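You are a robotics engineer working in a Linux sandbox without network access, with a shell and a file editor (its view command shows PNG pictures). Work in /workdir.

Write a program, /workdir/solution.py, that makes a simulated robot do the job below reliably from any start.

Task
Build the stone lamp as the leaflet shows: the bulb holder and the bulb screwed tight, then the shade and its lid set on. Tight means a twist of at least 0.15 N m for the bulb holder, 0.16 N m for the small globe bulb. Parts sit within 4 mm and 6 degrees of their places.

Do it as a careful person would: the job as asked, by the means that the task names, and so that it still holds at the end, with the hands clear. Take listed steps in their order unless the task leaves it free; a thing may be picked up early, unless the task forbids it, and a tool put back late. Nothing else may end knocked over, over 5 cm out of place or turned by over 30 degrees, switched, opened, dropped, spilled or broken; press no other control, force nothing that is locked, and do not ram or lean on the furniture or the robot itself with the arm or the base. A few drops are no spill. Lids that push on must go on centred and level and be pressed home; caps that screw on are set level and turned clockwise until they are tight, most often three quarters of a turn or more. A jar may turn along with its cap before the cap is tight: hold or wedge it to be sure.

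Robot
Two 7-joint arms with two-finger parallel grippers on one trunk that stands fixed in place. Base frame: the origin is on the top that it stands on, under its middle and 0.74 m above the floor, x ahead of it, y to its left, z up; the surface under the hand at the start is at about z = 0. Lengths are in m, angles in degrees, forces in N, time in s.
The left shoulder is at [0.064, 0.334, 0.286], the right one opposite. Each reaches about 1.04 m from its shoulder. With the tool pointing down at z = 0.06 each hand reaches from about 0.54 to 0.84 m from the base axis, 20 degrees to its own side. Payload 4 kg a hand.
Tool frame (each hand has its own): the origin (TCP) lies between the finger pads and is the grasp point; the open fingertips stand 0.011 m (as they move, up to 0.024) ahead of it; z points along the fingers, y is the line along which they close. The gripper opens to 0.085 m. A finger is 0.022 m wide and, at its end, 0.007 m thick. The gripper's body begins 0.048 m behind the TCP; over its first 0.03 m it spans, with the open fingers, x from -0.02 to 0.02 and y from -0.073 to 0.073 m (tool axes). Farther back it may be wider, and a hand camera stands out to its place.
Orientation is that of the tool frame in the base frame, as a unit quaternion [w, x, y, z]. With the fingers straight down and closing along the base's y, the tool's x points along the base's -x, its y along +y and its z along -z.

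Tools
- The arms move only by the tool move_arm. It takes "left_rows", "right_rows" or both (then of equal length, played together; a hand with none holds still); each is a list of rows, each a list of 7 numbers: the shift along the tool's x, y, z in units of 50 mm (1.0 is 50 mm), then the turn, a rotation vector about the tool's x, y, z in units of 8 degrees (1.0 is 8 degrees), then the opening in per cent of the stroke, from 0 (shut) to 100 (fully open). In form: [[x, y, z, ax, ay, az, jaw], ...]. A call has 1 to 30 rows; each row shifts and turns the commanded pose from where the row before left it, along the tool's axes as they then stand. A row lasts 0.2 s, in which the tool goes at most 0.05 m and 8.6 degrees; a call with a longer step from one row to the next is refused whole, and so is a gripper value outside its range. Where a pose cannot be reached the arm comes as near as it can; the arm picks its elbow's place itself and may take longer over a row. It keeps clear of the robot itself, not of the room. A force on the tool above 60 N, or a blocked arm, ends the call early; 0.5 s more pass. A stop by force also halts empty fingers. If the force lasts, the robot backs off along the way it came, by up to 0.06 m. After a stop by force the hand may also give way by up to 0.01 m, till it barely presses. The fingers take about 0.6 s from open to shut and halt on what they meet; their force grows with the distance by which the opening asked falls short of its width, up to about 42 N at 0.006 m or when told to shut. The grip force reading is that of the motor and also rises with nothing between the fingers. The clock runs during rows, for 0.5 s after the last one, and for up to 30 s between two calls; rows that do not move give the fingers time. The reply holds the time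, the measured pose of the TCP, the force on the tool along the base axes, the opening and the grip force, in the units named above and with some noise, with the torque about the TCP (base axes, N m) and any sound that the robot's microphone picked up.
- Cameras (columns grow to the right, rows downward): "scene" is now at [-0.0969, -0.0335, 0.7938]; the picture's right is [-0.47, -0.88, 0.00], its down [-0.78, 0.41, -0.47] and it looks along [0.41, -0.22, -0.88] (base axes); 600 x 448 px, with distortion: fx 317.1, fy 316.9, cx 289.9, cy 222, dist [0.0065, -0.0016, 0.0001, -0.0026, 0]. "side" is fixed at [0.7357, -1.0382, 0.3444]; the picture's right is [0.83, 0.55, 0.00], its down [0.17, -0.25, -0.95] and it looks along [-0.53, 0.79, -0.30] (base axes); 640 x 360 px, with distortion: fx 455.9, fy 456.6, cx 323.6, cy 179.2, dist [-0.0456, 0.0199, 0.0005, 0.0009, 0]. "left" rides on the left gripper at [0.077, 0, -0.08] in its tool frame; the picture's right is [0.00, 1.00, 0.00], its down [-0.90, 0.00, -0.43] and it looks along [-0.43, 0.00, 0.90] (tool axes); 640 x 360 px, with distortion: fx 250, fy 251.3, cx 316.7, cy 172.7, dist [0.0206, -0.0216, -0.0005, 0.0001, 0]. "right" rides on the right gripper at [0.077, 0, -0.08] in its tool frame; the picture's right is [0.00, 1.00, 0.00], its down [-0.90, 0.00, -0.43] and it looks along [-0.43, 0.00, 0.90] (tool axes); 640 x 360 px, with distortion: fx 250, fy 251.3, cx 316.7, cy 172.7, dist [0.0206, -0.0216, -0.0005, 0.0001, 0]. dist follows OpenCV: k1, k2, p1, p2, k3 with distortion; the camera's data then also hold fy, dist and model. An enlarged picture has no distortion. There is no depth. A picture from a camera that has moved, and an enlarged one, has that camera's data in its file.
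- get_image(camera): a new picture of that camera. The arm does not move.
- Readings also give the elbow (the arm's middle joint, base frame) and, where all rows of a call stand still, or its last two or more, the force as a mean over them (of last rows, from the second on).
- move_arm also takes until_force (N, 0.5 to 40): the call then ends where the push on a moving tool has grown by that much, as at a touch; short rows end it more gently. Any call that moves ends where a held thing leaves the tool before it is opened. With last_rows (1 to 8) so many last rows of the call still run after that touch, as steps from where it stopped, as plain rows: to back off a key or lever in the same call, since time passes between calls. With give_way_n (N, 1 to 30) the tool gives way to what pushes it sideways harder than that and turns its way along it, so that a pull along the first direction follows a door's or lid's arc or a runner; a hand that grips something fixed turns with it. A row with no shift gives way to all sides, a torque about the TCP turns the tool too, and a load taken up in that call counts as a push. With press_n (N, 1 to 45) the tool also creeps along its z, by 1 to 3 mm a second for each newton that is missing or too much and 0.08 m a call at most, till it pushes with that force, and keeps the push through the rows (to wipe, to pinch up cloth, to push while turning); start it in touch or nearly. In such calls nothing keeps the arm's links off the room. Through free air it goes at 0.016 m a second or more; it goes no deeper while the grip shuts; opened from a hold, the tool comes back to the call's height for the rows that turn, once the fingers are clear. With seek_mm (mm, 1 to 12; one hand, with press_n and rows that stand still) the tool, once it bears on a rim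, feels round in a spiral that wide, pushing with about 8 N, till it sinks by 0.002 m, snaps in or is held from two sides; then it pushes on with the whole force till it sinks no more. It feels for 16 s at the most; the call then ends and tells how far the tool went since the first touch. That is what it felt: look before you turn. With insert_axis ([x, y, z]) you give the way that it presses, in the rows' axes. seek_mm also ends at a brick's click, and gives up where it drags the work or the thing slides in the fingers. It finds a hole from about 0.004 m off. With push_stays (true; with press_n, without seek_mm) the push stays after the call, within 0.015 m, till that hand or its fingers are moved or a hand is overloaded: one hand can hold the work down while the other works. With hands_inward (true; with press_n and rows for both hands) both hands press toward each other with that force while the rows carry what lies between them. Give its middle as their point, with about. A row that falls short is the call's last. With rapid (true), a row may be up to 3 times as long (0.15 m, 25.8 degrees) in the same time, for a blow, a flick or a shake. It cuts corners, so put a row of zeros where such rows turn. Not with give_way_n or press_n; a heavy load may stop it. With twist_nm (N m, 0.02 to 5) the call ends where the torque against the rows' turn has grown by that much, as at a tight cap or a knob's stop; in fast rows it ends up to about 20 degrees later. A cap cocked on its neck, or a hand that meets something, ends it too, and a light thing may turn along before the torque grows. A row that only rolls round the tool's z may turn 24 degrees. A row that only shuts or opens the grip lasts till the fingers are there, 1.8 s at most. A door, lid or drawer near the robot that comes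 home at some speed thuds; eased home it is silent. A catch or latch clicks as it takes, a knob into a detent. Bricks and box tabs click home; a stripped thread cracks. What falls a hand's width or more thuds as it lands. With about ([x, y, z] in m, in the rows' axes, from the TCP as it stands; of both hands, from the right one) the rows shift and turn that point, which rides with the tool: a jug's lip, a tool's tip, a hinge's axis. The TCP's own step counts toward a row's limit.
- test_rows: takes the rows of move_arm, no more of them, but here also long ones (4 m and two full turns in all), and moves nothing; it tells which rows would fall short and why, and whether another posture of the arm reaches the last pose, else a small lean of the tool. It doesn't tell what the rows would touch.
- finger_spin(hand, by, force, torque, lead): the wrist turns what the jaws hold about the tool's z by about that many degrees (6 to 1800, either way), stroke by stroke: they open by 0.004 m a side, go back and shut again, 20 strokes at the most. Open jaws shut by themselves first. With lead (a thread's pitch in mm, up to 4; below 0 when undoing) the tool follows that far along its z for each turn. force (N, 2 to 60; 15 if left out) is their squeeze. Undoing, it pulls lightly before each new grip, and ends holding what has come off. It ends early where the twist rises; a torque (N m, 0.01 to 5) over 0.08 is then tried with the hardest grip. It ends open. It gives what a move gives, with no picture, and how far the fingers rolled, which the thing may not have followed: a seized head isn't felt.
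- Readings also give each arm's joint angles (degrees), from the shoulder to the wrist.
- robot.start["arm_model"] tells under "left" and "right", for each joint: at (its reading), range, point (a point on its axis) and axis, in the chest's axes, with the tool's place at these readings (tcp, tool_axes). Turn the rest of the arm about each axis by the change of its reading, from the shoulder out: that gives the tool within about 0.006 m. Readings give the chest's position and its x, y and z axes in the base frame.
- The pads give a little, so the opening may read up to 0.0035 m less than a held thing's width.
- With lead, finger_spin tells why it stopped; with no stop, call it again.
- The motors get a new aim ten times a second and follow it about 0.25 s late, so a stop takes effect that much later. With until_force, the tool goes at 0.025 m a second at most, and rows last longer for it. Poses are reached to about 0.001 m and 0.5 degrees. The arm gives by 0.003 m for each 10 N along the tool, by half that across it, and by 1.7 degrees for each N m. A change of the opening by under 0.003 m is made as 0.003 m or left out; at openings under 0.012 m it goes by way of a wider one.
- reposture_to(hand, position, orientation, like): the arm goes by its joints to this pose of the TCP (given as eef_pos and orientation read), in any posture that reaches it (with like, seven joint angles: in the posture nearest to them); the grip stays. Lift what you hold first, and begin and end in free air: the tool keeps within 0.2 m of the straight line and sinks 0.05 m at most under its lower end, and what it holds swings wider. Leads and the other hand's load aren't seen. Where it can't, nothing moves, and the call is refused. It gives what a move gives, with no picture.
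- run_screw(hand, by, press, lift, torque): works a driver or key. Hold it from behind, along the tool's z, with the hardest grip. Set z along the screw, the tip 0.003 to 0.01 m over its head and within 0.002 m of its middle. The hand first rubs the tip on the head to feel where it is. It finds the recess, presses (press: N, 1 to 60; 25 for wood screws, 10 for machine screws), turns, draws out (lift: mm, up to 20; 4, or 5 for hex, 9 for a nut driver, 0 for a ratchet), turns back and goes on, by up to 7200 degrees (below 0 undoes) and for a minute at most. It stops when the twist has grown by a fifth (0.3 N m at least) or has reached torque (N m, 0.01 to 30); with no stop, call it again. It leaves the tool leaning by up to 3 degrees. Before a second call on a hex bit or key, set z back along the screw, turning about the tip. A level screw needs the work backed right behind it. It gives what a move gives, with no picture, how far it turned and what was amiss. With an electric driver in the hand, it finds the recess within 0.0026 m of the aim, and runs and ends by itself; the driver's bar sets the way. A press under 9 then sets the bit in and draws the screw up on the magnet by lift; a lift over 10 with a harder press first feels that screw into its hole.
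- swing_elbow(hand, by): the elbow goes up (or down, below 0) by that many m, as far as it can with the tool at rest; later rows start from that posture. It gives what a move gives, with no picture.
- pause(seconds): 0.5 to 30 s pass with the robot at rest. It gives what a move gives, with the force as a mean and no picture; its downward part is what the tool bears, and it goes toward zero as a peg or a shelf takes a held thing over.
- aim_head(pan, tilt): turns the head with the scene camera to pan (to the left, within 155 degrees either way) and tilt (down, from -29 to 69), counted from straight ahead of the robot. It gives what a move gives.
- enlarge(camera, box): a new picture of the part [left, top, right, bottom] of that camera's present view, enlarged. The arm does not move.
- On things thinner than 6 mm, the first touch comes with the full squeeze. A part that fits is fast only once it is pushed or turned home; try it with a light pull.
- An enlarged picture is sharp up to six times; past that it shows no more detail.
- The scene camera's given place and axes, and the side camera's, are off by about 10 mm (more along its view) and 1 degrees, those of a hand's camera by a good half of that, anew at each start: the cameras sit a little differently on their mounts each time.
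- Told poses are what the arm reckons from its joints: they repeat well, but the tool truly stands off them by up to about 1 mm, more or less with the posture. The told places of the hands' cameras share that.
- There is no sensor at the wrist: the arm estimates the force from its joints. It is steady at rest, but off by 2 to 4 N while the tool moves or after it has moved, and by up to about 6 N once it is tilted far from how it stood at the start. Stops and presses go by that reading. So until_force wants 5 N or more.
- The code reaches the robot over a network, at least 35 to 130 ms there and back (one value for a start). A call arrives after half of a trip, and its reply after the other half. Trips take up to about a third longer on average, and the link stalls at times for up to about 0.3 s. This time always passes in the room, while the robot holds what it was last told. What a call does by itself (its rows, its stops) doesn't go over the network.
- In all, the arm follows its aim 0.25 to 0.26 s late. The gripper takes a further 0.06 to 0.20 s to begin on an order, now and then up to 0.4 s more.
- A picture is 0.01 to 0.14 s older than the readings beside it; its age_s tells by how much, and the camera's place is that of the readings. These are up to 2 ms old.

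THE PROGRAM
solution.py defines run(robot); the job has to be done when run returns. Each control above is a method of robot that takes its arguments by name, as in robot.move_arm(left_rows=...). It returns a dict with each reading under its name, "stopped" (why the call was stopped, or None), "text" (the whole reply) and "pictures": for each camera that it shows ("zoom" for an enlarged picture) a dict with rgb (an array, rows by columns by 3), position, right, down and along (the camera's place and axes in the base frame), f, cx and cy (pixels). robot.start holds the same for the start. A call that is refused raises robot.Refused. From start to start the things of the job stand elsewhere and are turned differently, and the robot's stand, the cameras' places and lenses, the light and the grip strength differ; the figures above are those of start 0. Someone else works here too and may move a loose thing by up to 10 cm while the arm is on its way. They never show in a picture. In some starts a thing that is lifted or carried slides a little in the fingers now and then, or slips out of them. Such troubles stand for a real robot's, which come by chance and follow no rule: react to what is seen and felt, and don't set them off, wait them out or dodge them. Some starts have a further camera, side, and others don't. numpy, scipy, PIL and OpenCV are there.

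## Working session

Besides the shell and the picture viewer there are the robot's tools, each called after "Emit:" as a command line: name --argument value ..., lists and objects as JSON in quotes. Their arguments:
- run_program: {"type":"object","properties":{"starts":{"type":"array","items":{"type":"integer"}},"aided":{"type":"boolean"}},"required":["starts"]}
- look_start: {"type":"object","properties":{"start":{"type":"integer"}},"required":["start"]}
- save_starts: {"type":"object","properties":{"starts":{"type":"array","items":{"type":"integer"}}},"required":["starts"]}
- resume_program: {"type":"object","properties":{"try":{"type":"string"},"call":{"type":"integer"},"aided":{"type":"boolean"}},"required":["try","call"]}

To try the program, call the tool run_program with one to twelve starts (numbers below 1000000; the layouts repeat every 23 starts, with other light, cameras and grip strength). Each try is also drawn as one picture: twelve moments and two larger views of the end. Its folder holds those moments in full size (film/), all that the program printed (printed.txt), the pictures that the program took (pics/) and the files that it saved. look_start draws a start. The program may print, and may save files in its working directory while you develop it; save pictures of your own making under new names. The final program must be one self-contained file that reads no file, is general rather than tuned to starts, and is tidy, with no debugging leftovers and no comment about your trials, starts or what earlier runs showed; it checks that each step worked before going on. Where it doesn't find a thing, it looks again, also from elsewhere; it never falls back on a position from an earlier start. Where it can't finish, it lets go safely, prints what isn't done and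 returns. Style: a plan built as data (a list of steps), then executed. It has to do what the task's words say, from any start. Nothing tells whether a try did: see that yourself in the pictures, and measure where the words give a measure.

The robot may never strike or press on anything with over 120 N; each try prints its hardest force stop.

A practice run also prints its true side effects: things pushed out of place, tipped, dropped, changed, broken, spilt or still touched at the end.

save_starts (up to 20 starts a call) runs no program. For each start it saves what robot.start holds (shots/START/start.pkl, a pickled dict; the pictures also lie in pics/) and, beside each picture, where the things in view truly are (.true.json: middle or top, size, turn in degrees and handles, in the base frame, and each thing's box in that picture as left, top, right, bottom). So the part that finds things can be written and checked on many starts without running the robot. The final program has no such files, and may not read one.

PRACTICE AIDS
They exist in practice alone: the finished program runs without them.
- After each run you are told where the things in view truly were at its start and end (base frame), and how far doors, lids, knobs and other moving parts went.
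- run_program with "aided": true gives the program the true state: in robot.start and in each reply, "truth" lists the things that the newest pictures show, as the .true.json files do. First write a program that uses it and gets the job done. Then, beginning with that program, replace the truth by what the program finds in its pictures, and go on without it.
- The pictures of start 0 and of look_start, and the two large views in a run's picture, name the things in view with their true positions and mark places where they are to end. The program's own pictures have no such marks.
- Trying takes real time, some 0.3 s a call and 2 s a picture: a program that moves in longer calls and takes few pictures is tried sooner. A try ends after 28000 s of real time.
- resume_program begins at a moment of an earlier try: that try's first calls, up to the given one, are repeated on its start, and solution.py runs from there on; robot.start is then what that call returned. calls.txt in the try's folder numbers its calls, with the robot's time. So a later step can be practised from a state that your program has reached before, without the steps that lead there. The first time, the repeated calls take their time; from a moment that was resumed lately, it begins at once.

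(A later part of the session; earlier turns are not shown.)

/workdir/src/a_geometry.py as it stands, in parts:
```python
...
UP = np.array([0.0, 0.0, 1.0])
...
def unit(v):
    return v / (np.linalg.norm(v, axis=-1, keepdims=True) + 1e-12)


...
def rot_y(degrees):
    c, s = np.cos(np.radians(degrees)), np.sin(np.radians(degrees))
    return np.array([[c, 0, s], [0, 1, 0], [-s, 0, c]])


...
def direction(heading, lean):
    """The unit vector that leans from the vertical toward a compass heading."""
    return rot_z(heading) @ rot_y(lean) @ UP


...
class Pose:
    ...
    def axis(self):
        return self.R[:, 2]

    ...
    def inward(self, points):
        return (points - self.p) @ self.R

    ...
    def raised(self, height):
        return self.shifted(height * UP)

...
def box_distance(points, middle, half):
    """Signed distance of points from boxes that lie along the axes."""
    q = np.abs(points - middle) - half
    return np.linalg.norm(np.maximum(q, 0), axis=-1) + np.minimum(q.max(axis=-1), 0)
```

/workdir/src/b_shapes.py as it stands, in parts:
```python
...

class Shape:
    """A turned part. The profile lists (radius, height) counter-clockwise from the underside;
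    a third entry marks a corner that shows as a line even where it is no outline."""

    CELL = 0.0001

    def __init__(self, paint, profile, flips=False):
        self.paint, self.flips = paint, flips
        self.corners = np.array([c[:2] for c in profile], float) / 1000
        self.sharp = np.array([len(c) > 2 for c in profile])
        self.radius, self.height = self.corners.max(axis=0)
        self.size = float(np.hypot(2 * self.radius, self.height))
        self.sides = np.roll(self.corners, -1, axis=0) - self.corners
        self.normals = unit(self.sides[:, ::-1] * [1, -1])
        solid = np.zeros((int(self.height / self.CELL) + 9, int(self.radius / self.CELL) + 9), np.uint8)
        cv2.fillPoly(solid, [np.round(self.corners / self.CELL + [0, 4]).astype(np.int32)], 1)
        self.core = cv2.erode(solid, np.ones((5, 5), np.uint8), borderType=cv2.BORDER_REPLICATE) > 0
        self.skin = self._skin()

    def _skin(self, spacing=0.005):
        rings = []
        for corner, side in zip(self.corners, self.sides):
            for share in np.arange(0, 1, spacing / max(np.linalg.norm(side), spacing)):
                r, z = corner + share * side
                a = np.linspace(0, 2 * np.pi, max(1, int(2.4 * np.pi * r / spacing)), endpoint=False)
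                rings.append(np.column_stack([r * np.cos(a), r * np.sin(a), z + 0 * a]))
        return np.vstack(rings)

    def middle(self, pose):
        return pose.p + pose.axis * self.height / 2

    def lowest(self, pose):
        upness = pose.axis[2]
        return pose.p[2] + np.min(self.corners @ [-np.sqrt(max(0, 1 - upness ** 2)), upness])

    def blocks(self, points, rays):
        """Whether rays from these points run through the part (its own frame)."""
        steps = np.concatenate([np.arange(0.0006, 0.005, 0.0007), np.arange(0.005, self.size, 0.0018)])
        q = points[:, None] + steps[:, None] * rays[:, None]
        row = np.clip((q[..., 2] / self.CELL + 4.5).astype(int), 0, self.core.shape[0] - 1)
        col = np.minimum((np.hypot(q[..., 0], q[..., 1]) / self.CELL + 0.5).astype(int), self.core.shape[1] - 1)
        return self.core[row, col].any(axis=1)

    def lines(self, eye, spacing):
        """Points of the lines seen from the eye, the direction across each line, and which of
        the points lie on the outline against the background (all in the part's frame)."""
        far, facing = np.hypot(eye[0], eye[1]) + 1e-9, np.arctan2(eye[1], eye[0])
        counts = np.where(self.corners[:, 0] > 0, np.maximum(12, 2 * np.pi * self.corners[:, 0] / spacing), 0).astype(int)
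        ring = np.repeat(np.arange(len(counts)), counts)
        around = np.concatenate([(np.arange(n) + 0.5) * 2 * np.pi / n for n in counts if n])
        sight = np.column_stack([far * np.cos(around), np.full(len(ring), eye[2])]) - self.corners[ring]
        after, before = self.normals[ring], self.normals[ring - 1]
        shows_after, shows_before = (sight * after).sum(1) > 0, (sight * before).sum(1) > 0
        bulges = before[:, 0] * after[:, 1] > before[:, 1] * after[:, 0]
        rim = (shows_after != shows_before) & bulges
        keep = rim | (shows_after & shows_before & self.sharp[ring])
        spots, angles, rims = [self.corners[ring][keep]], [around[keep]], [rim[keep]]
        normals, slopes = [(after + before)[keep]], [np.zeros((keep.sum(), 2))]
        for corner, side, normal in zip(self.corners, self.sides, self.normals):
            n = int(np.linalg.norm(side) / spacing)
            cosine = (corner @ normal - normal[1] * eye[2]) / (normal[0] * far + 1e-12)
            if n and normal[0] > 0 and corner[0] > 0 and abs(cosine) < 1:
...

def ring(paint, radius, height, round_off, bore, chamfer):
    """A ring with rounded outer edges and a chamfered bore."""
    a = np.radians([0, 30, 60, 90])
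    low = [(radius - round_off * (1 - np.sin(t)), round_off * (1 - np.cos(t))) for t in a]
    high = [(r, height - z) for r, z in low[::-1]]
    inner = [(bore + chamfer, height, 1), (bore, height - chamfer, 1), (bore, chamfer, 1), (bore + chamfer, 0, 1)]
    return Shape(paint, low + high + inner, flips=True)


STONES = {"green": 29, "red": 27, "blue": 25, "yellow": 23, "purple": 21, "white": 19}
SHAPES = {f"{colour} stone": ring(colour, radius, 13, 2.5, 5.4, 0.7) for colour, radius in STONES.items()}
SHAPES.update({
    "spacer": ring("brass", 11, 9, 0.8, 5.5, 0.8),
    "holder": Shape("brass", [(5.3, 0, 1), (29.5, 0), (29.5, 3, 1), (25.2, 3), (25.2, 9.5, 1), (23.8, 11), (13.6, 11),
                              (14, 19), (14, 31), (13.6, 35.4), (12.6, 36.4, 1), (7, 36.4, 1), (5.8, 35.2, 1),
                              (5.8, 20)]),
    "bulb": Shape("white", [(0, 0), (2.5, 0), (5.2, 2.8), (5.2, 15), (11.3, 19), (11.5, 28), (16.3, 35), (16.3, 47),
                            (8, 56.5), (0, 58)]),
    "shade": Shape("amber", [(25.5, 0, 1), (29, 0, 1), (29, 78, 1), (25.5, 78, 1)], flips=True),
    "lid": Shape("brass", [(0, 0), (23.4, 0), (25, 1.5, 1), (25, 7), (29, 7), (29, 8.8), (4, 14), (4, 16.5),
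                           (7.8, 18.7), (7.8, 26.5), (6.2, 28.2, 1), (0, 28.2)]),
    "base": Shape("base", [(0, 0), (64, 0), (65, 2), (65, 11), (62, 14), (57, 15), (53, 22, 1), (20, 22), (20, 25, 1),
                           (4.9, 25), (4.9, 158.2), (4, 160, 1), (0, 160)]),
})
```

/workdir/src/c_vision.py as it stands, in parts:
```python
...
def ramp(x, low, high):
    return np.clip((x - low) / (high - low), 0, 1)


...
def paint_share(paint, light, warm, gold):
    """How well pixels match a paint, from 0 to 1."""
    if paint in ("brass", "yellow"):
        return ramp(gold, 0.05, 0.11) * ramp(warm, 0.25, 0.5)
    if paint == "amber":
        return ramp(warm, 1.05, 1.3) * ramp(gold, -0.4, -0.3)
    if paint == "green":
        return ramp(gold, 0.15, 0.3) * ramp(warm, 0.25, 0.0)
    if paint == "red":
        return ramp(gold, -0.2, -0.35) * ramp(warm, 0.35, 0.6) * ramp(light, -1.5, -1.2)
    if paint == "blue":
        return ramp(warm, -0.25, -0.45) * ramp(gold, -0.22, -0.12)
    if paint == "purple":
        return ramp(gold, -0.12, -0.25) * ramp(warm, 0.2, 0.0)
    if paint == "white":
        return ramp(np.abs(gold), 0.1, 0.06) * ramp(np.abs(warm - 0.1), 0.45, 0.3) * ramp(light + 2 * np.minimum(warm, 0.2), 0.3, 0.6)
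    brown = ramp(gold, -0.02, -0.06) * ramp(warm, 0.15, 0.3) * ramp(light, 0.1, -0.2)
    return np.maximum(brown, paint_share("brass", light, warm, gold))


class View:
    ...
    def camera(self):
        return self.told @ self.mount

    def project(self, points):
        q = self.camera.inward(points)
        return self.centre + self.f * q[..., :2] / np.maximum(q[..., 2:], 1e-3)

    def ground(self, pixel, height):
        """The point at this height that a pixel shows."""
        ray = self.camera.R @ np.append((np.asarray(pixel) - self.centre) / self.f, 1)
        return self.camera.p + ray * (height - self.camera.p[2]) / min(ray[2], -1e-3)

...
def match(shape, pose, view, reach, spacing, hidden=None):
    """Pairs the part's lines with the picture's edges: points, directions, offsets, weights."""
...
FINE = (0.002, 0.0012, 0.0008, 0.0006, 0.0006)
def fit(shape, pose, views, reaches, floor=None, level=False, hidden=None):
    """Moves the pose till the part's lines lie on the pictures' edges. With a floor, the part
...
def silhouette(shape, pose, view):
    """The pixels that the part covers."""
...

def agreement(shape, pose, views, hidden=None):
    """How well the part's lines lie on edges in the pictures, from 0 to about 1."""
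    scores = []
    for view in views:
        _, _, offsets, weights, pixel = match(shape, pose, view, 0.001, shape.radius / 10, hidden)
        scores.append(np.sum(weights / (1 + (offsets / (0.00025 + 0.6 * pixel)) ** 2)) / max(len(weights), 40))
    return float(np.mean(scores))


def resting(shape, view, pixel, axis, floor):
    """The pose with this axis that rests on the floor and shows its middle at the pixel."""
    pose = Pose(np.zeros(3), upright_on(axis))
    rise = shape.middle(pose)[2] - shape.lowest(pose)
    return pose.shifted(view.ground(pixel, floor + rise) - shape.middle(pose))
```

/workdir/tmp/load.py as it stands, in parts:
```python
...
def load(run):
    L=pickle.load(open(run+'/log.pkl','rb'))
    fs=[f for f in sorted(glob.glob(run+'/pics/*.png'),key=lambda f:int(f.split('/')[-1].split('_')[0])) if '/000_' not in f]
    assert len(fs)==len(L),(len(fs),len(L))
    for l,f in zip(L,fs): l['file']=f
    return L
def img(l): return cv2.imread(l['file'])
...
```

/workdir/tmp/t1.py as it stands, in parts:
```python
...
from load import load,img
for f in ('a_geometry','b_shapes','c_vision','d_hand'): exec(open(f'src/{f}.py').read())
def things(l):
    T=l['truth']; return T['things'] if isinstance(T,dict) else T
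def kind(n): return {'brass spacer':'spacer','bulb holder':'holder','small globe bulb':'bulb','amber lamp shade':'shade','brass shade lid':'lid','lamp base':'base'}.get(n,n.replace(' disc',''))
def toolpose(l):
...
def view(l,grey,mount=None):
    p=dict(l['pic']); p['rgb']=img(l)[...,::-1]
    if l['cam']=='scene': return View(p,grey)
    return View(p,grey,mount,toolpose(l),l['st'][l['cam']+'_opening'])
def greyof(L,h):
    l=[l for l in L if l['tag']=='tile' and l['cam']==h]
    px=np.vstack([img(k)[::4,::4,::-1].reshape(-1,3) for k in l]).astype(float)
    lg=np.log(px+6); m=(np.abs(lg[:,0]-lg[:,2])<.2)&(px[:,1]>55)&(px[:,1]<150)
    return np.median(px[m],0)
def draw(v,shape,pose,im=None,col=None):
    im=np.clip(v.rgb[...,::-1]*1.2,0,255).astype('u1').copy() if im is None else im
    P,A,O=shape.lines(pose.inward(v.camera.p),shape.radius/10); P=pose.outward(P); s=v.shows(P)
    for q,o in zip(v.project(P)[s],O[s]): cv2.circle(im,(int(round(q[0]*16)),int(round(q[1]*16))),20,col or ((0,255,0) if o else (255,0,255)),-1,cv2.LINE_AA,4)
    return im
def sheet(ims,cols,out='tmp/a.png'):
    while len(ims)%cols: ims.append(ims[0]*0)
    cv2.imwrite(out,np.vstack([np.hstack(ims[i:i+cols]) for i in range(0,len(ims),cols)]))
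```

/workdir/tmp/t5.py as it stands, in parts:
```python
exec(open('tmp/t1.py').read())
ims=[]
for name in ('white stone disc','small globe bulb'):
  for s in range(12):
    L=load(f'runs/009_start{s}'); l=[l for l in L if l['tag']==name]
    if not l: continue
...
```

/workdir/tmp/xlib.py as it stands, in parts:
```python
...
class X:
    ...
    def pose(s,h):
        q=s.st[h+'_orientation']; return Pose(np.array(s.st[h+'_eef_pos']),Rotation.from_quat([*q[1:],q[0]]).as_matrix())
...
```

View /workdir/tmp/a.png

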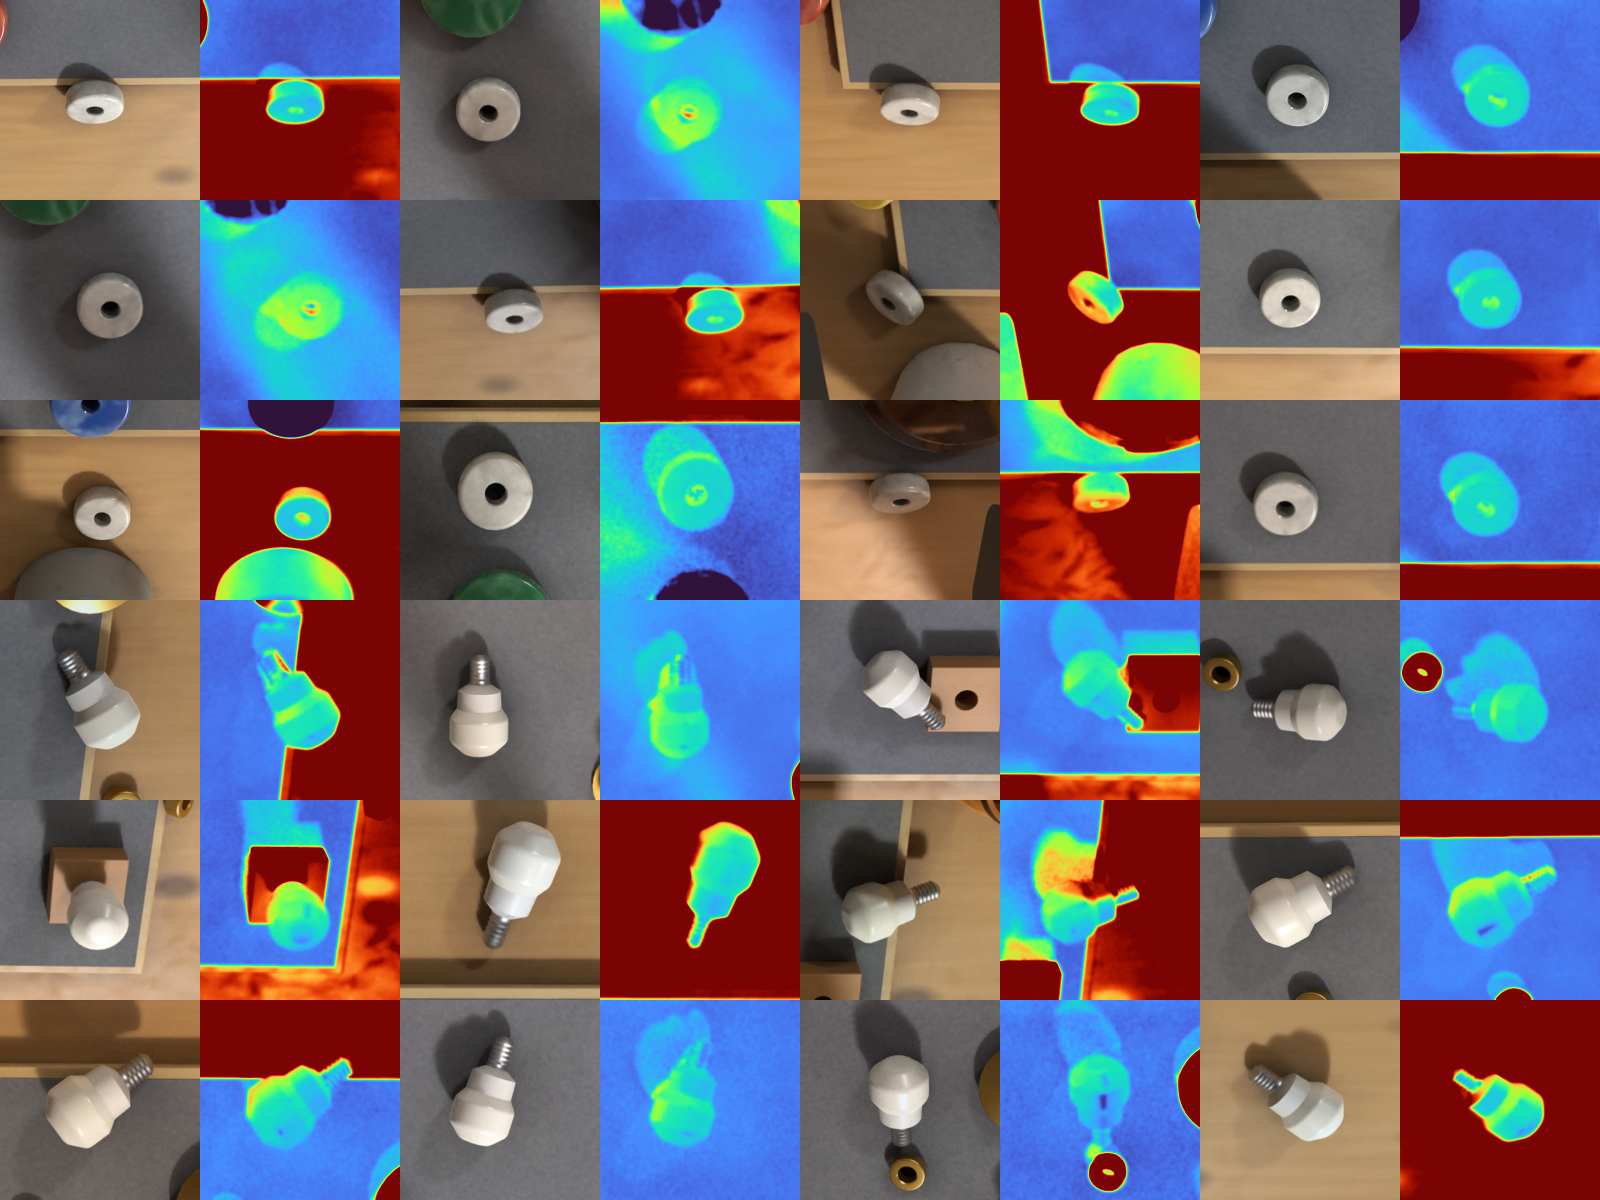

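```bash
cd /workdir && python - <<'E'
import re
s=open('src/b_shapes.py').read()
s=s[:s.index('class Shape:')]+'''class Shape:
    """A turned part. The profile lists (radius, height) counter-clockwise from the underside;
    a third entry marks a corner that shows as a line even where it is no outline. The band
    (radius, from, to) is where the pads take it, and lying is its tilt once it has fallen over."""

    CELL, BORDER = 0.0001, 0.01

    def __init__(self, paint, profile, band=(0, 0, 0), lying=(), flips=False):
        self.paint, self.band, self.lying, self.flips = paint, np.array(band) / 1000, lying, flips
        self.corners = np.array([c[:2] for c in profile], float) / 1000
        self.sharp = np.array([len(c) > 2 for c in profile])
        self.radius, self.height = self.corners.max(axis=0)
        self.size = float(np.hypot(2 * self.radius, self.height))
        self.sides = np.roll(self.corners, -1, axis=0) - self.corners
        self.normals = unit(self.sides[:, ::-1] * [1, -1])
        self.extent = np.array([self.radius + self.BORDER, self.height + 2 * self.BORDER])
        solid = np.zeros((self.extent[::-1] / self.CELL + 2).astype(int), np.uint8)
        cv2.fillPoly(solid, [np.round((self.corners + [0, self.BORDER]) / self.CELL).astype(np.int32)], 1)
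        outside, inside = (cv2.distanceTransform(m, cv2.DIST_L2, 5) for m in (1 - solid, solid))
        self.section = (outside - inside) * self.CELL
        self.skin = self._skin()

    def _skin(self, spacing=0.005):
        rings = []
        for corner, side in zip(self.corners, self.sides):
            for share in np.arange(0, 1, spacing / max(np.linalg.norm(side), spacing)):
                r, z = corner + share * side
                a = np.linspace(0, 2 * np.pi, max(1, int(2.4 * np.pi * r / spacing)), endpoint=False)
                rings.append(np.column_stack([r * np.cos(a), r * np.sin(a), z + 0 * a]))
        return np.vstack(rings)

    def middle(self, pose):
        return pose.p + pose.axis * self.height / 2

    def lowest(self, pose):
        upness = pose.axis[2]
        return pose.p[2] + np.min(self.corners @ [-np.sqrt(max(0, 1 - upness ** 2)), upness])

    def flipped(self, pose):
        return pose @ Pose(self.height * UP, rot_y(180))

    def distance(self, points):
        """Signed distance of points (in the part's frame) from the part."""
        r, z = np.hypot(points[..., 0], points[..., 1]), points[..., 2] + self.BORDER
        near_r, near_z = np.minimum(r, self.extent[0]), np.clip(z, 0, self.extent[1])
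        within = self.section[(near_z / self.CELL + 0.5).astype(int), (near_r / self.CELL + 0.5).astype(int)]
        return within + np.hypot(r - near_r, z - near_z)

    def blocks(self, points, rays, length=None):
        """Whether rays from these points run through the part (its own frame)."""
        steps = np.concatenate([np.arange(0.0006, 0.005, 0.0007), np.arange(0.005, length or self.size, 0.0018)])
        return (self.distance(points[:, None] + steps[:, None] * rays[:, None]) < -0.00025).any(axis=1)

'''+s[s.index('    def lines(self'):s.index('def ring(')]+'''def ring(paint, radius, height, round_off, bore, chamfer):
    """A ring with rounded outer edges and a chamfered bore."""
    a = np.radians([0, 30, 60, 90])
    low = [(radius - round_off * (1 - np.sin(t)), round_off * (1 - np.cos(t))) for t in a]
    high = [(r, height - z) for r, z in low[::-1]]
    inner = [(bore + chamfer, height, 1), (bore, height - chamfer, 1), (bore, chamfer, 1), (bore + chamfer, 0, 1)]
    return Shape(paint, low + high + inner, (radius, 0.7 * round_off, height - 0.7 * round_off), (90,), flips=True)


STONES = {"green": 29, "red": 27, "blue": 25, "yellow": 23, "purple": 21, "white": 19}
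SHAPES = {f"{colour} stone": ring(colour, radius, 13, 2.5, 5.4, 0.7) for colour, radius in STONES.items()}
SHAPES.update({
    "spacer": ring("brass", 11, 9, 0.8, 5.5, 0.8),
    "holder": Shape("brass", [(5.3, 0, 1), (29.5, 0), (29.5, 3, 1), (25.2, 3), (25.2, 9.5, 1), (23.8, 11), (13.6, 11),
                              (14, 19), (14, 31), (13.6, 35.4), (12.6, 36.4, 1), (7, 36.4, 1), (5.8, 35.2, 1),
                              (5.8, 20)], (13.8, 15, 35), (116, 180)),
    "bulb": Shape("white", [(0, 0), (2.5, 0), (5.2, 2.8), (5.2, 15), (11.3, 19), (11.5, 28), (16.3, 35), (16.3, 47),
                            (8, 56.5), (0, 58)], (16.3, 35, 47), (75, 95)),
    "shade": Shape("amber", [(25.5, 0, 1), (29, 0, 1), (29, 78, 1), (25.5, 78, 1)], (29, 45, 78), (90,), flips=True),
    "lid": Shape("brass", [(0, 0), (23.4, 0), (25, 1.5, 1), (25, 7), (29, 7), (29, 8.8), (4, 14), (4, 16.5),
                           (7.8, 18.7), (7.8, 26.5), (6.2, 28.2, 1), (0, 28.2)], (7.9, 18.7, 26.5), (140,)),
})
FOOT = Shape("brown", [(0, 0), (63, 0), (65, 2), (65, 12), (63, 15), (56, 18.5), (52, 24, 1), (0, 24)])
ROD = Shape("brass", [(0, 24), (20.3, 24), (20.3, 27), (19, 27.8), (4.9, 29.5), (4.9, 157.7), (4, 160, 1), (0, 160)])


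'''
open('src/b_shapes.py','w').write(s)
s=open('src/c_vision.py').read()
s=s.replace('''        return ramp(np.abs(gold), 0.1, 0.06) * ramp(np.abs(warm - 0.1), 0.45, 0.3) * ramp(light + 2 * np.minimum(warm, 0.2), 0.3, 0.6)
    brown = ramp(gold, -0.02, -0.06) * ramp(warm, 0.15, 0.3) * ramp(light, 0.1, -0.2)
    return np.maximum(brown, paint_share("brass", light, warm, gold))
''','''        return ramp(np.abs(gold), 0.1, 0.06) * ramp(light + 2.5 * warm, 0.2, 0.45) * ramp(warm + 0.35 * light, 0.56, 0.44)
    if paint == "brown":
        return ramp(gold, 0.0, -0.04) * ramp(warm, 0.2, 0.35) * ramp(light, 0.2, -0.1)
    return ramp(warm, 0.45, 0.2) * ramp(np.abs(gold), 0.12, 0.06)
''')
open('src/c_vision.py','w').write(s)
E
cat > tmp/t6.py <<'E'
exec(open('tmp/t1.py').read())
ims=[]
for name,paint in (('white stone disc','white'),('small globe bulb','white'),('amber lamp shade','amber'),('brass shade lid','brass'),('brass spacer','brass')):
  for s in range(0,12,1):
    L=load(f'runs/009_start{s}'); l=[l for l in L if l['tag']==name]
    if not l: ims+=[np.zeros((130,130,3),'u1')]*2; continue
    l=l[-1]; v=view(l,greyof(L,l['cam'])); a=cv2.resize(img(l),(640,360))[:,140:500]
    w=cv2.resize(v.paint(paint),(640,360))[:,140:500]
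    ims.append(cv2.resize(a,(130,130),interpolation=cv2.INTER_AREA)); ims.append(cv2.resize((w*255).astype('u1'),(130,130),interpolation=cv2.INTER_AREA)[...,None].repeat(3,2))
sheet(ims,12)
E
python tmp/t6.py
```

```text
(no output)
```

View /workdir/tmp/a.png

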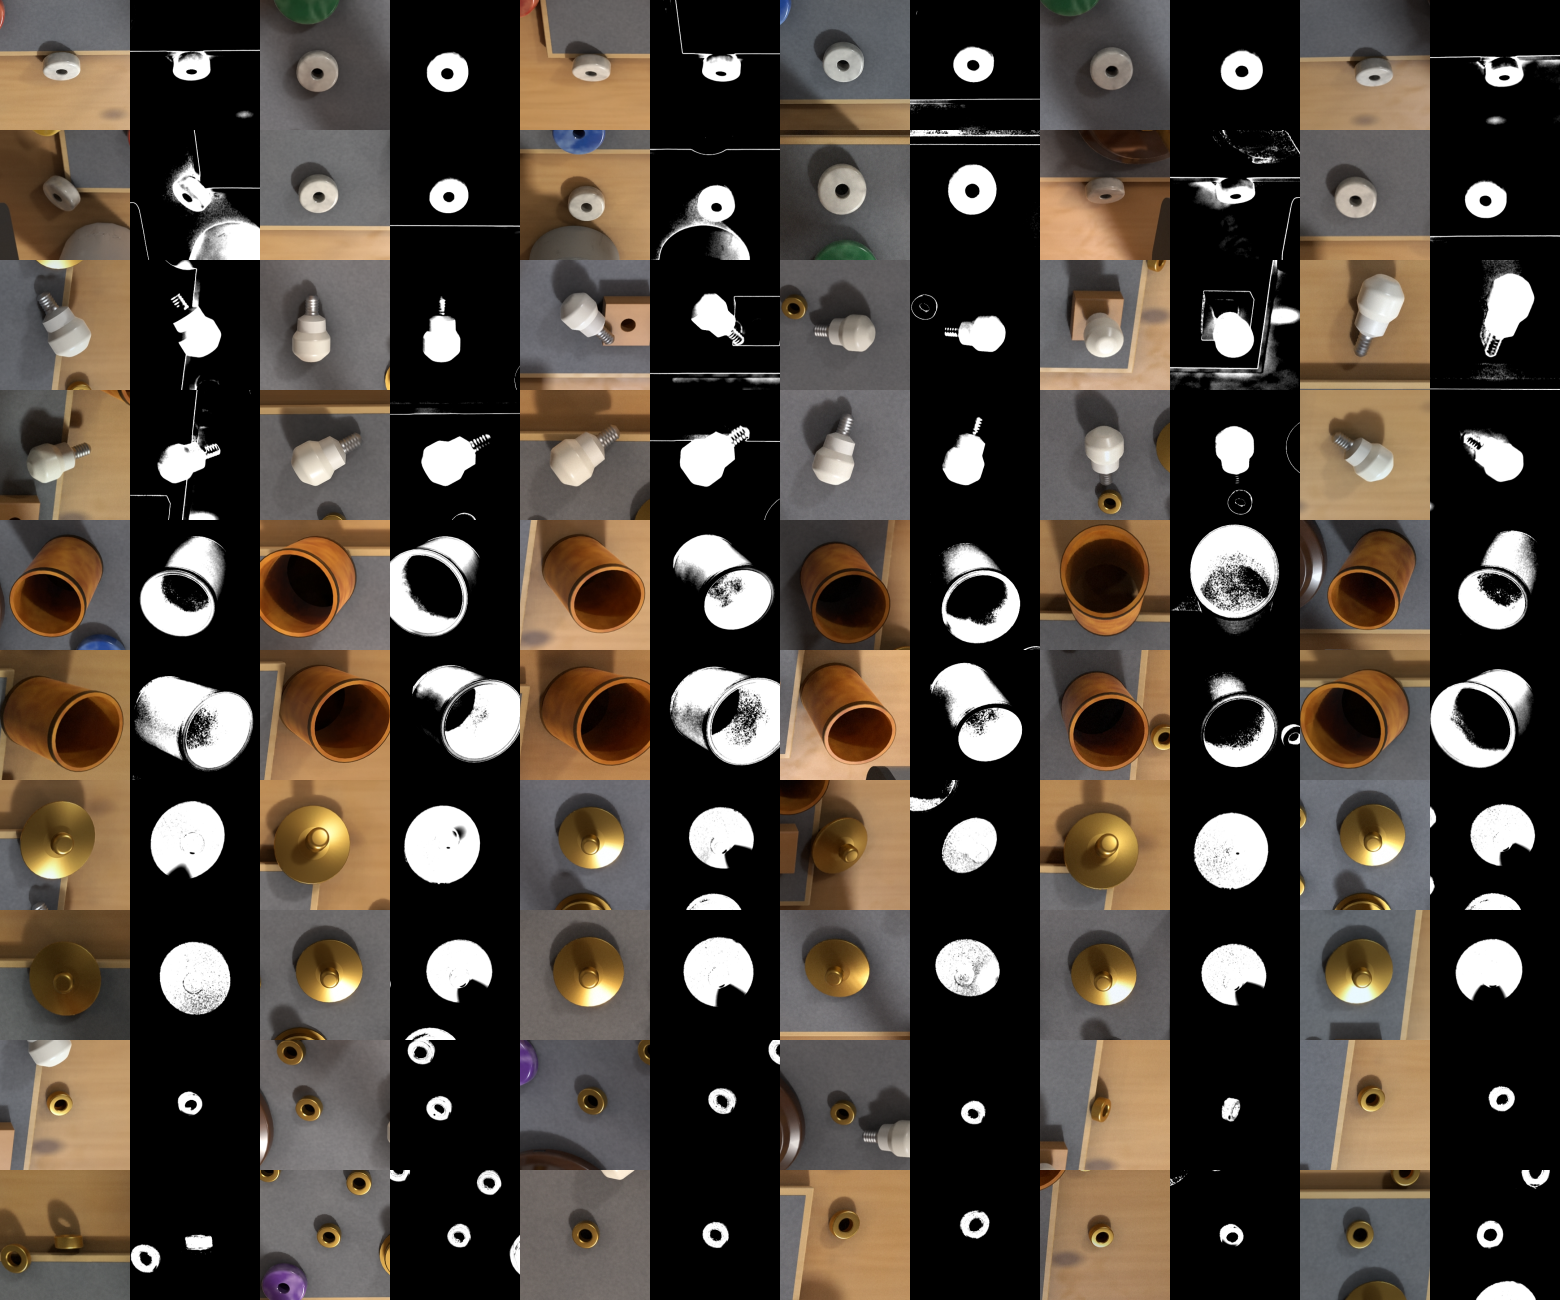

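```bash
cd /workdir && python - <<'E'
s=open('src/c_vision.py').read()
s=s.replace('''        return ramp(np.abs(gold), 0.1, 0.06) * ramp(light + 2.5 * warm, 0.2, 0.45) * ramp(warm + 0.35 * light, 0.56, 0.44)
''','''        pale = ramp(light + 2.5 * np.minimum(warm, 0.35), 0.2, 0.45)
        return pale * ramp(np.abs(gold), 0.1, 0.06) * ramp(warm + 0.35 * np.maximum(light, 0), 0.56, 0.44)
''')
s=s.replace('''        return ramp(warm, 1.05, 1.3) * ramp(gold, -0.4, -0.3)
''','''        return ramp(warm - 0.4 * light, 1.2, 1.45) * ramp(gold, -0.33, -0.25) * ramp(gold, 0.13, 0.08)
''')
open('src/c_vision.py','w').write(s)
E
cat > src/e_room.py <<'E'
# ----------------------------------------------------------------------------- what stands where

BOARD_TOP = 0.012
BOARD_HALF = np.array([0.13, 0.36])
BOARD_TRIM = 0.006
BULB_STAND = np.array([-0.06, -0.315, 0.014]), np.array([0.021, 0.021, 0.014])
LEAFLET_HALF, LEAFLET_TOP, LEAFLET_LEAN = 0.21, 0.265, 30
ROBOT_POSTS = [([0.06, 0.33, 0.0], [0.06, 0.33, 0.29], 0.05), ([0.06, -0.33, 0.0], [0.06, -0.33, 0.29], 0.05),
               ([0.0, 0.0, 0.0], [0.0, 0.0, 0.1], 0.05), ([0.0, 0.0, 0.1], [-0.06, 0.0, 0.8], 0.04)]


@dataclass(eq=False)
class Part:
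    kind: str
    pose: Pose
    score: float = 0.0

    @property
    def shape(self):
        return SHAPES[self.kind]

    @property
    def middle(self):
        return self.shape.middle(self.pose)


def post_distance(points, start, end, radius):
    start, along = np.asarray(start), np.subtract(end, start)
    share = np.clip((points - start) @ along / (along @ along), 0, 1)
    return np.linalg.norm(points - start - share[..., None] * along, axis=-1) - radius


class Room:
    """The board, the leaflet behind it, the lamp with what is built on it, and the loose parts."""

    def __init__(self):
        self.board = self.leaflet = self.lamp = None
        self.parts, self.built = [], []

    def on_lamp(self, height):
        return self.lamp.raised(height)

    def lamp_pieces(self):
        if self.lamp is None:
            return []
        return [(FOOT, self.lamp), (ROD, self.lamp)] + [(SHAPES[kind], self.on_lamp(z)) for kind, z in self.built]

    def things(self, but=None):
        return self.lamp_pieces() + [(part.shape, part.pose) for part in self.parts if part is not but]

    def board_edge(self, point):
        """How far a point lies outside the board, and the heading that leads off the board there."""
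        spot = self.board.inward(point)[:2]
        over = np.abs(spot) - BOARD_HALF
        way = np.sign(spot) * (np.clip(over + 0.015, 0, None) if over.min() > -0.015 else over == over.max())
        way = self.board.R[:2, :2] @ way
        return float(box_distance(spot, 0, BOARD_HALF)), float(np.degrees(np.arctan2(way[1], way[0])))

    def ground_distance(self, points):
        if self.board is None:
            return points[..., 2]
        local = self.board.inward(points)
        plate = box_distance(local, 0, np.append(BOARD_HALF, BOARD_TOP))
        return np.minimum(np.minimum(points[..., 2], plate), box_distance(local, *BULB_STAND))

    def fixture_distance(self, points, posts=()):
        """Distance from the leaflet and from the robot's own posts."""
        gaps = [post_distance(points, *post) for post in [*ROBOT_POSTS, *posts]]
        if self.leaflet is not None:
            x, y, z = np.moveaxis(self.leaflet.inward(points), -1, 0)
            lean = np.radians(LEAFLET_LEAN)
            out = np.stack([z * np.sin(lean) - x * np.cos(lean), np.abs(y) - LEAFLET_HALF, z - LEAFLET_TOP])
            gaps.append(np.linalg.norm(np.maximum(out, 0), axis=0) + np.minimum(out.max(axis=0), 0))
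        return np.min(gaps, axis=0)

    def thing_distance(self, points, things, within=0.1):
        gaps = np.full(points.shape[:-1], within)
        for shape, pose in things:
            near = ((points - shape.middle(pose)) ** 2).sum(axis=-1) < (shape.size / 2 + within) ** 2
            if near.any():
                gaps[near] = np.minimum(gaps[near], shape.distance(pose.inward(points[near])))
        return gaps


def hidden_by(things):
    """A test for points that these things hide from a camera."""
    def hidden(view, points):
        result = np.zeros(len(points), bool)
        rays = unit(view.camera.p - points)
        for shape, pose in things:
            to_thing = shape.middle(pose) - points
            ahead = (to_thing * rays).sum(axis=1)
            near = (np.linalg.norm(np.cross(to_thing, rays), axis=1) < shape.size / 2) & (ahead > -shape.size / 2)
            if near.any():
                starts = points[near] + rays[near] * np.maximum(ahead[near] - shape.size / 2, 0)[:, None]
                result[near] |= shape.blocks(pose.inward(starts), rays[near] @ pose.R)
        return result
    return hidden


E
cat > src/f_find.py <<'E'
# ----------------------------------------------------------------------------- telling parts apart

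def merit(shape, pose, view, hidden=None):
    """How well a part explains a picture: its lines lie on edges and its paint fills it."""
    covered = silhouette(shape, pose, view)
    if covered.sum() < 50:
        return 0.0
    filled = float(view.paint(shape.paint)[covered].mean())
    return agreement(shape, pose, [view], hidden) * (0.3 + 0.7 * min(filled / 0.7, 1))


def stances(shape, spot, room):
    """The ways in which a part may rest near this spot: its axis and the height under it."""
    outside, heading = room.board_edge(spot)
    floors = [BOARD_TOP] * (outside < 0.012) + [0.0] * (outside > -0.012)
    if np.linalg.norm((spot - room.lamp.p)[:2]) < FOOT.radius:
        floors.append(room.lamp.p[2] + FOOT.height)
    for floor in floors:
        yield UP, floor
        for tilt in shape.lying:
            for around in range(0, 1 if tilt == 180 else 180 if shape.flips else 360, 30):
                yield direction(around, tilt), floor
    if -0.015 < outside < shape.radius + 0.01:
        for tilt in (15, 30, 45):
            yield direction(heading, tilt), 0.0


def identify(kinds, view, pixel, room, hidden=None):
    """The part, of these kinds, that best explains the picture around a pixel."""
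    trials = []
    for kind in kinds:
        shape = SHAPES[kind]
        reaches = [shape.size * share for share in (0.2, 0.12, 0.07, 0.04)]
        rough = []
        for axis, floor in stances(shape, view.ground(pixel, 0.02), room):
            pose = fit(shape, resting(shape, view, pixel, axis, floor), [view], reaches, floor, axis is UP, hidden)
            rough.append((agreement(shape, pose, [view], hidden, 0.002), pose, floor))
        for _, pose, floor in sorted(rough, key=lambda trial: -trial[0])[:4]:
            pose = fit(shape, pose, [view], FINE, floor, False, hidden)
            if shape.flips and pose.tilt > 90:
                pose = shape.flipped(pose)
            trials.append(Part(kind, pose, merit(shape, pose, view, hidden)))
    return max(trials, key=lambda part: part.score)


E
python - <<'E'
s=open('/workdir/src/c_vision.py').read()
s=s.replace('''def agreement(shape, pose, views, hidden=None):''','''def agreement(shape, pose, views, hidden=None, reach=0.001):''')
s=s.replace('''match(shape, pose, view, 0.001, shape.radius / 10, hidden)
        scores.append(np.sum(weights / (1 + (offsets / (0.00025 + 0.6 * pixel)) ** 2)) / max(len(weights), 40))''','''match(shape, pose, view, reach, shape.radius / 10, hidden)
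        scores.append(np.sum(weights / (1 + (offsets / (reach / 4 + 0.6 * pixel)) ** 2)) / max(len(weights), 40))''')
open('/workdir/src/c_vision.py','w').write(s)
s=open('/workdir/tmp/t1.py').read()
s=s.replace("('a_geometry','b_shapes','c_vision','d_hand')","('a_geometry','b_shapes','c_vision','d_hand','e_room','f_find')")
open('/workdir/tmp/t1.py','w').write(s)
E
cat > tmp/t7.py <<'E'
exec(open('tmp/t1.py').read())
FAM={'brass':['spacer','holder','lid','yellow stone','shade'],'white':['white stone','bulb']}
FAM['yellow']=FAM['amber']=FAM['brass']
ims=[]; want=sys.argv[1].split(',')
for s in map(int,sys.argv[2:]):
    L=load(f'runs/009_start{s}'); G={h:greyof(L,h) for h in ('left','right')}
    base=[t for l in L for t in things(l) if t['name']=='lamp base'][0]
    room=Room(); room.lamp=Pose(np.array([*base['centre'][:2],.012])); room.board=Pose(np.array([*base['centre'][:2],0])+[.035,-.035,0])
    for l in L:
        if l['box'] is None or l['tag']=='tile' or not any(w in l['tag'] for w in want): continue
        v=view(l,G[l['cam']]); T=[t for t in things(l) if t['name']==l['tag']]
        if not T: continue
        t=min(T,key=lambda t:np.linalg.norm(v.project(np.array(t['centre']))-[320,180])); k=kind(t['name'])
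        c=v.project(np.array(t['centre'])); m=(v.paint(SHAPES[k].paint)>.5).astype('u1')
        for i in range(4):
            yy,xx=np.nonzero(m); n=np.hypot(xx-c[0],yy-c[1])<SHAPES[k].size*.6*v.f/.47; c=np.array([xx[n].mean(),yy[n].mean()])
        t0=time.time(); res=[identify([q],v,c,room) for q in FAM.get(SHAPES[k].paint,[k])]; res.sort(key=lambda p:-p.score); p=res[0]
        bad=p.kind!=k or abs(p.pose.tilt-min(t['tilt'],180-t['tilt'] if SHAPES[k].flips else 999))>4
        print(s,k,'->',[(r.kind,round(r.score,2)) for r in res[:2]],'tilt',t['tilt'],round(p.pose.tilt),np.round((p.middle-t['centre'])*1000),f'{time.time()-t0:.1f}s','BAD' if bad else '')
        im=draw(v,p.shape,p.pose); u=int(np.clip(c[0]-150,0,340)); im=cv2.resize(im,(640,360))[30:330,u:u+300]; ims.append(cv2.resize(im,(240,240),interpolation=cv2.INTER_AREA))
sheet(ims,7)
E
python tmp/t7.py a,e,o 0 4
```

```text
0 green stone -> [('green stone', 0.51)] tilt 0 5 [1. 5. 2.] 0.1s BAD
0 red stone -> [('red stone', 0.57)] tilt 0 3 [1. 5. 1.] 0.1s 
0 yellow stone -> [('yellow stone', 0.55), ('lid', 0.27)] tilt 0 3 [-1.  4.  1.] 0.6s 
0 purple stone -> [('purple stone', 0.48)] tilt 0 2 [ 0.  7. -0.] 0.1s 
0 white stone -> [('white stone', 0.55), ('bulb', 0.36)] tilt 25 25 [ 1.  5. -1.] 0.5s 
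0 spacer -> [('spacer', 0.4), ('yellow stone', 0.09)] tilt 0 9 [2. 3. 1.] 0.5s BAD
0 spacer -> [('spacer', 0.37), ('yellow stone', 0.09)] tilt 0 8 [4. 4. 1.] 0.5s BAD
0 blue stone -> [('blue stone', 0.5)] tilt 0 3 [4. 3. 1.] 0.1s 
0 spacer -> [('spacer', 0.55), ('yellow stone', 0.09)] tilt 0 1 [  0.   3. -12.] 1.0s 
0 spacer -> [('spacer', 0.34), ('yellow stone', 0.08)] tilt 0 5 [3. 3. 0.] 0.6s BAD
0 spacer -> [('spacer', 0.43), ('yellow stone', 0.1)] tilt 0 6 [3. 6. 1.] 1.0s BAD
0 shade -> [('shade', 0.24), ('holder', 0.2)] tilt 0 0 [2. 3. 0.] 0.5s 
0 lid -> [('lid', 0.5), ('holder', 0.39)] tilt 0 2 [  1.   2. -11.] 0.9s 
0 holder -> [('lid', 0.51), ('holder', 0.36)] tilt 0 1 [ 7.  3. -4.] 0.6s BAD
0 bulb -> [('bulb', 0.5), ('white stone', 0.31)] tilt 75 42 [-13.  -7.  -2.] 0.5s BADTraceback (most recent call last):
  File "/workdir/tmp/t7.py", line 7, in <module>
    base=[t for l in L for t in things(l) if t['name']=='lamp base'][0]
         ~~~~~~~~~~~~~~~~~~~~~~~~~~~~~~~~~~~~~~~~~~~~~~~~~~~~~~~~~~~^^^
IndexError: list index out of range
```

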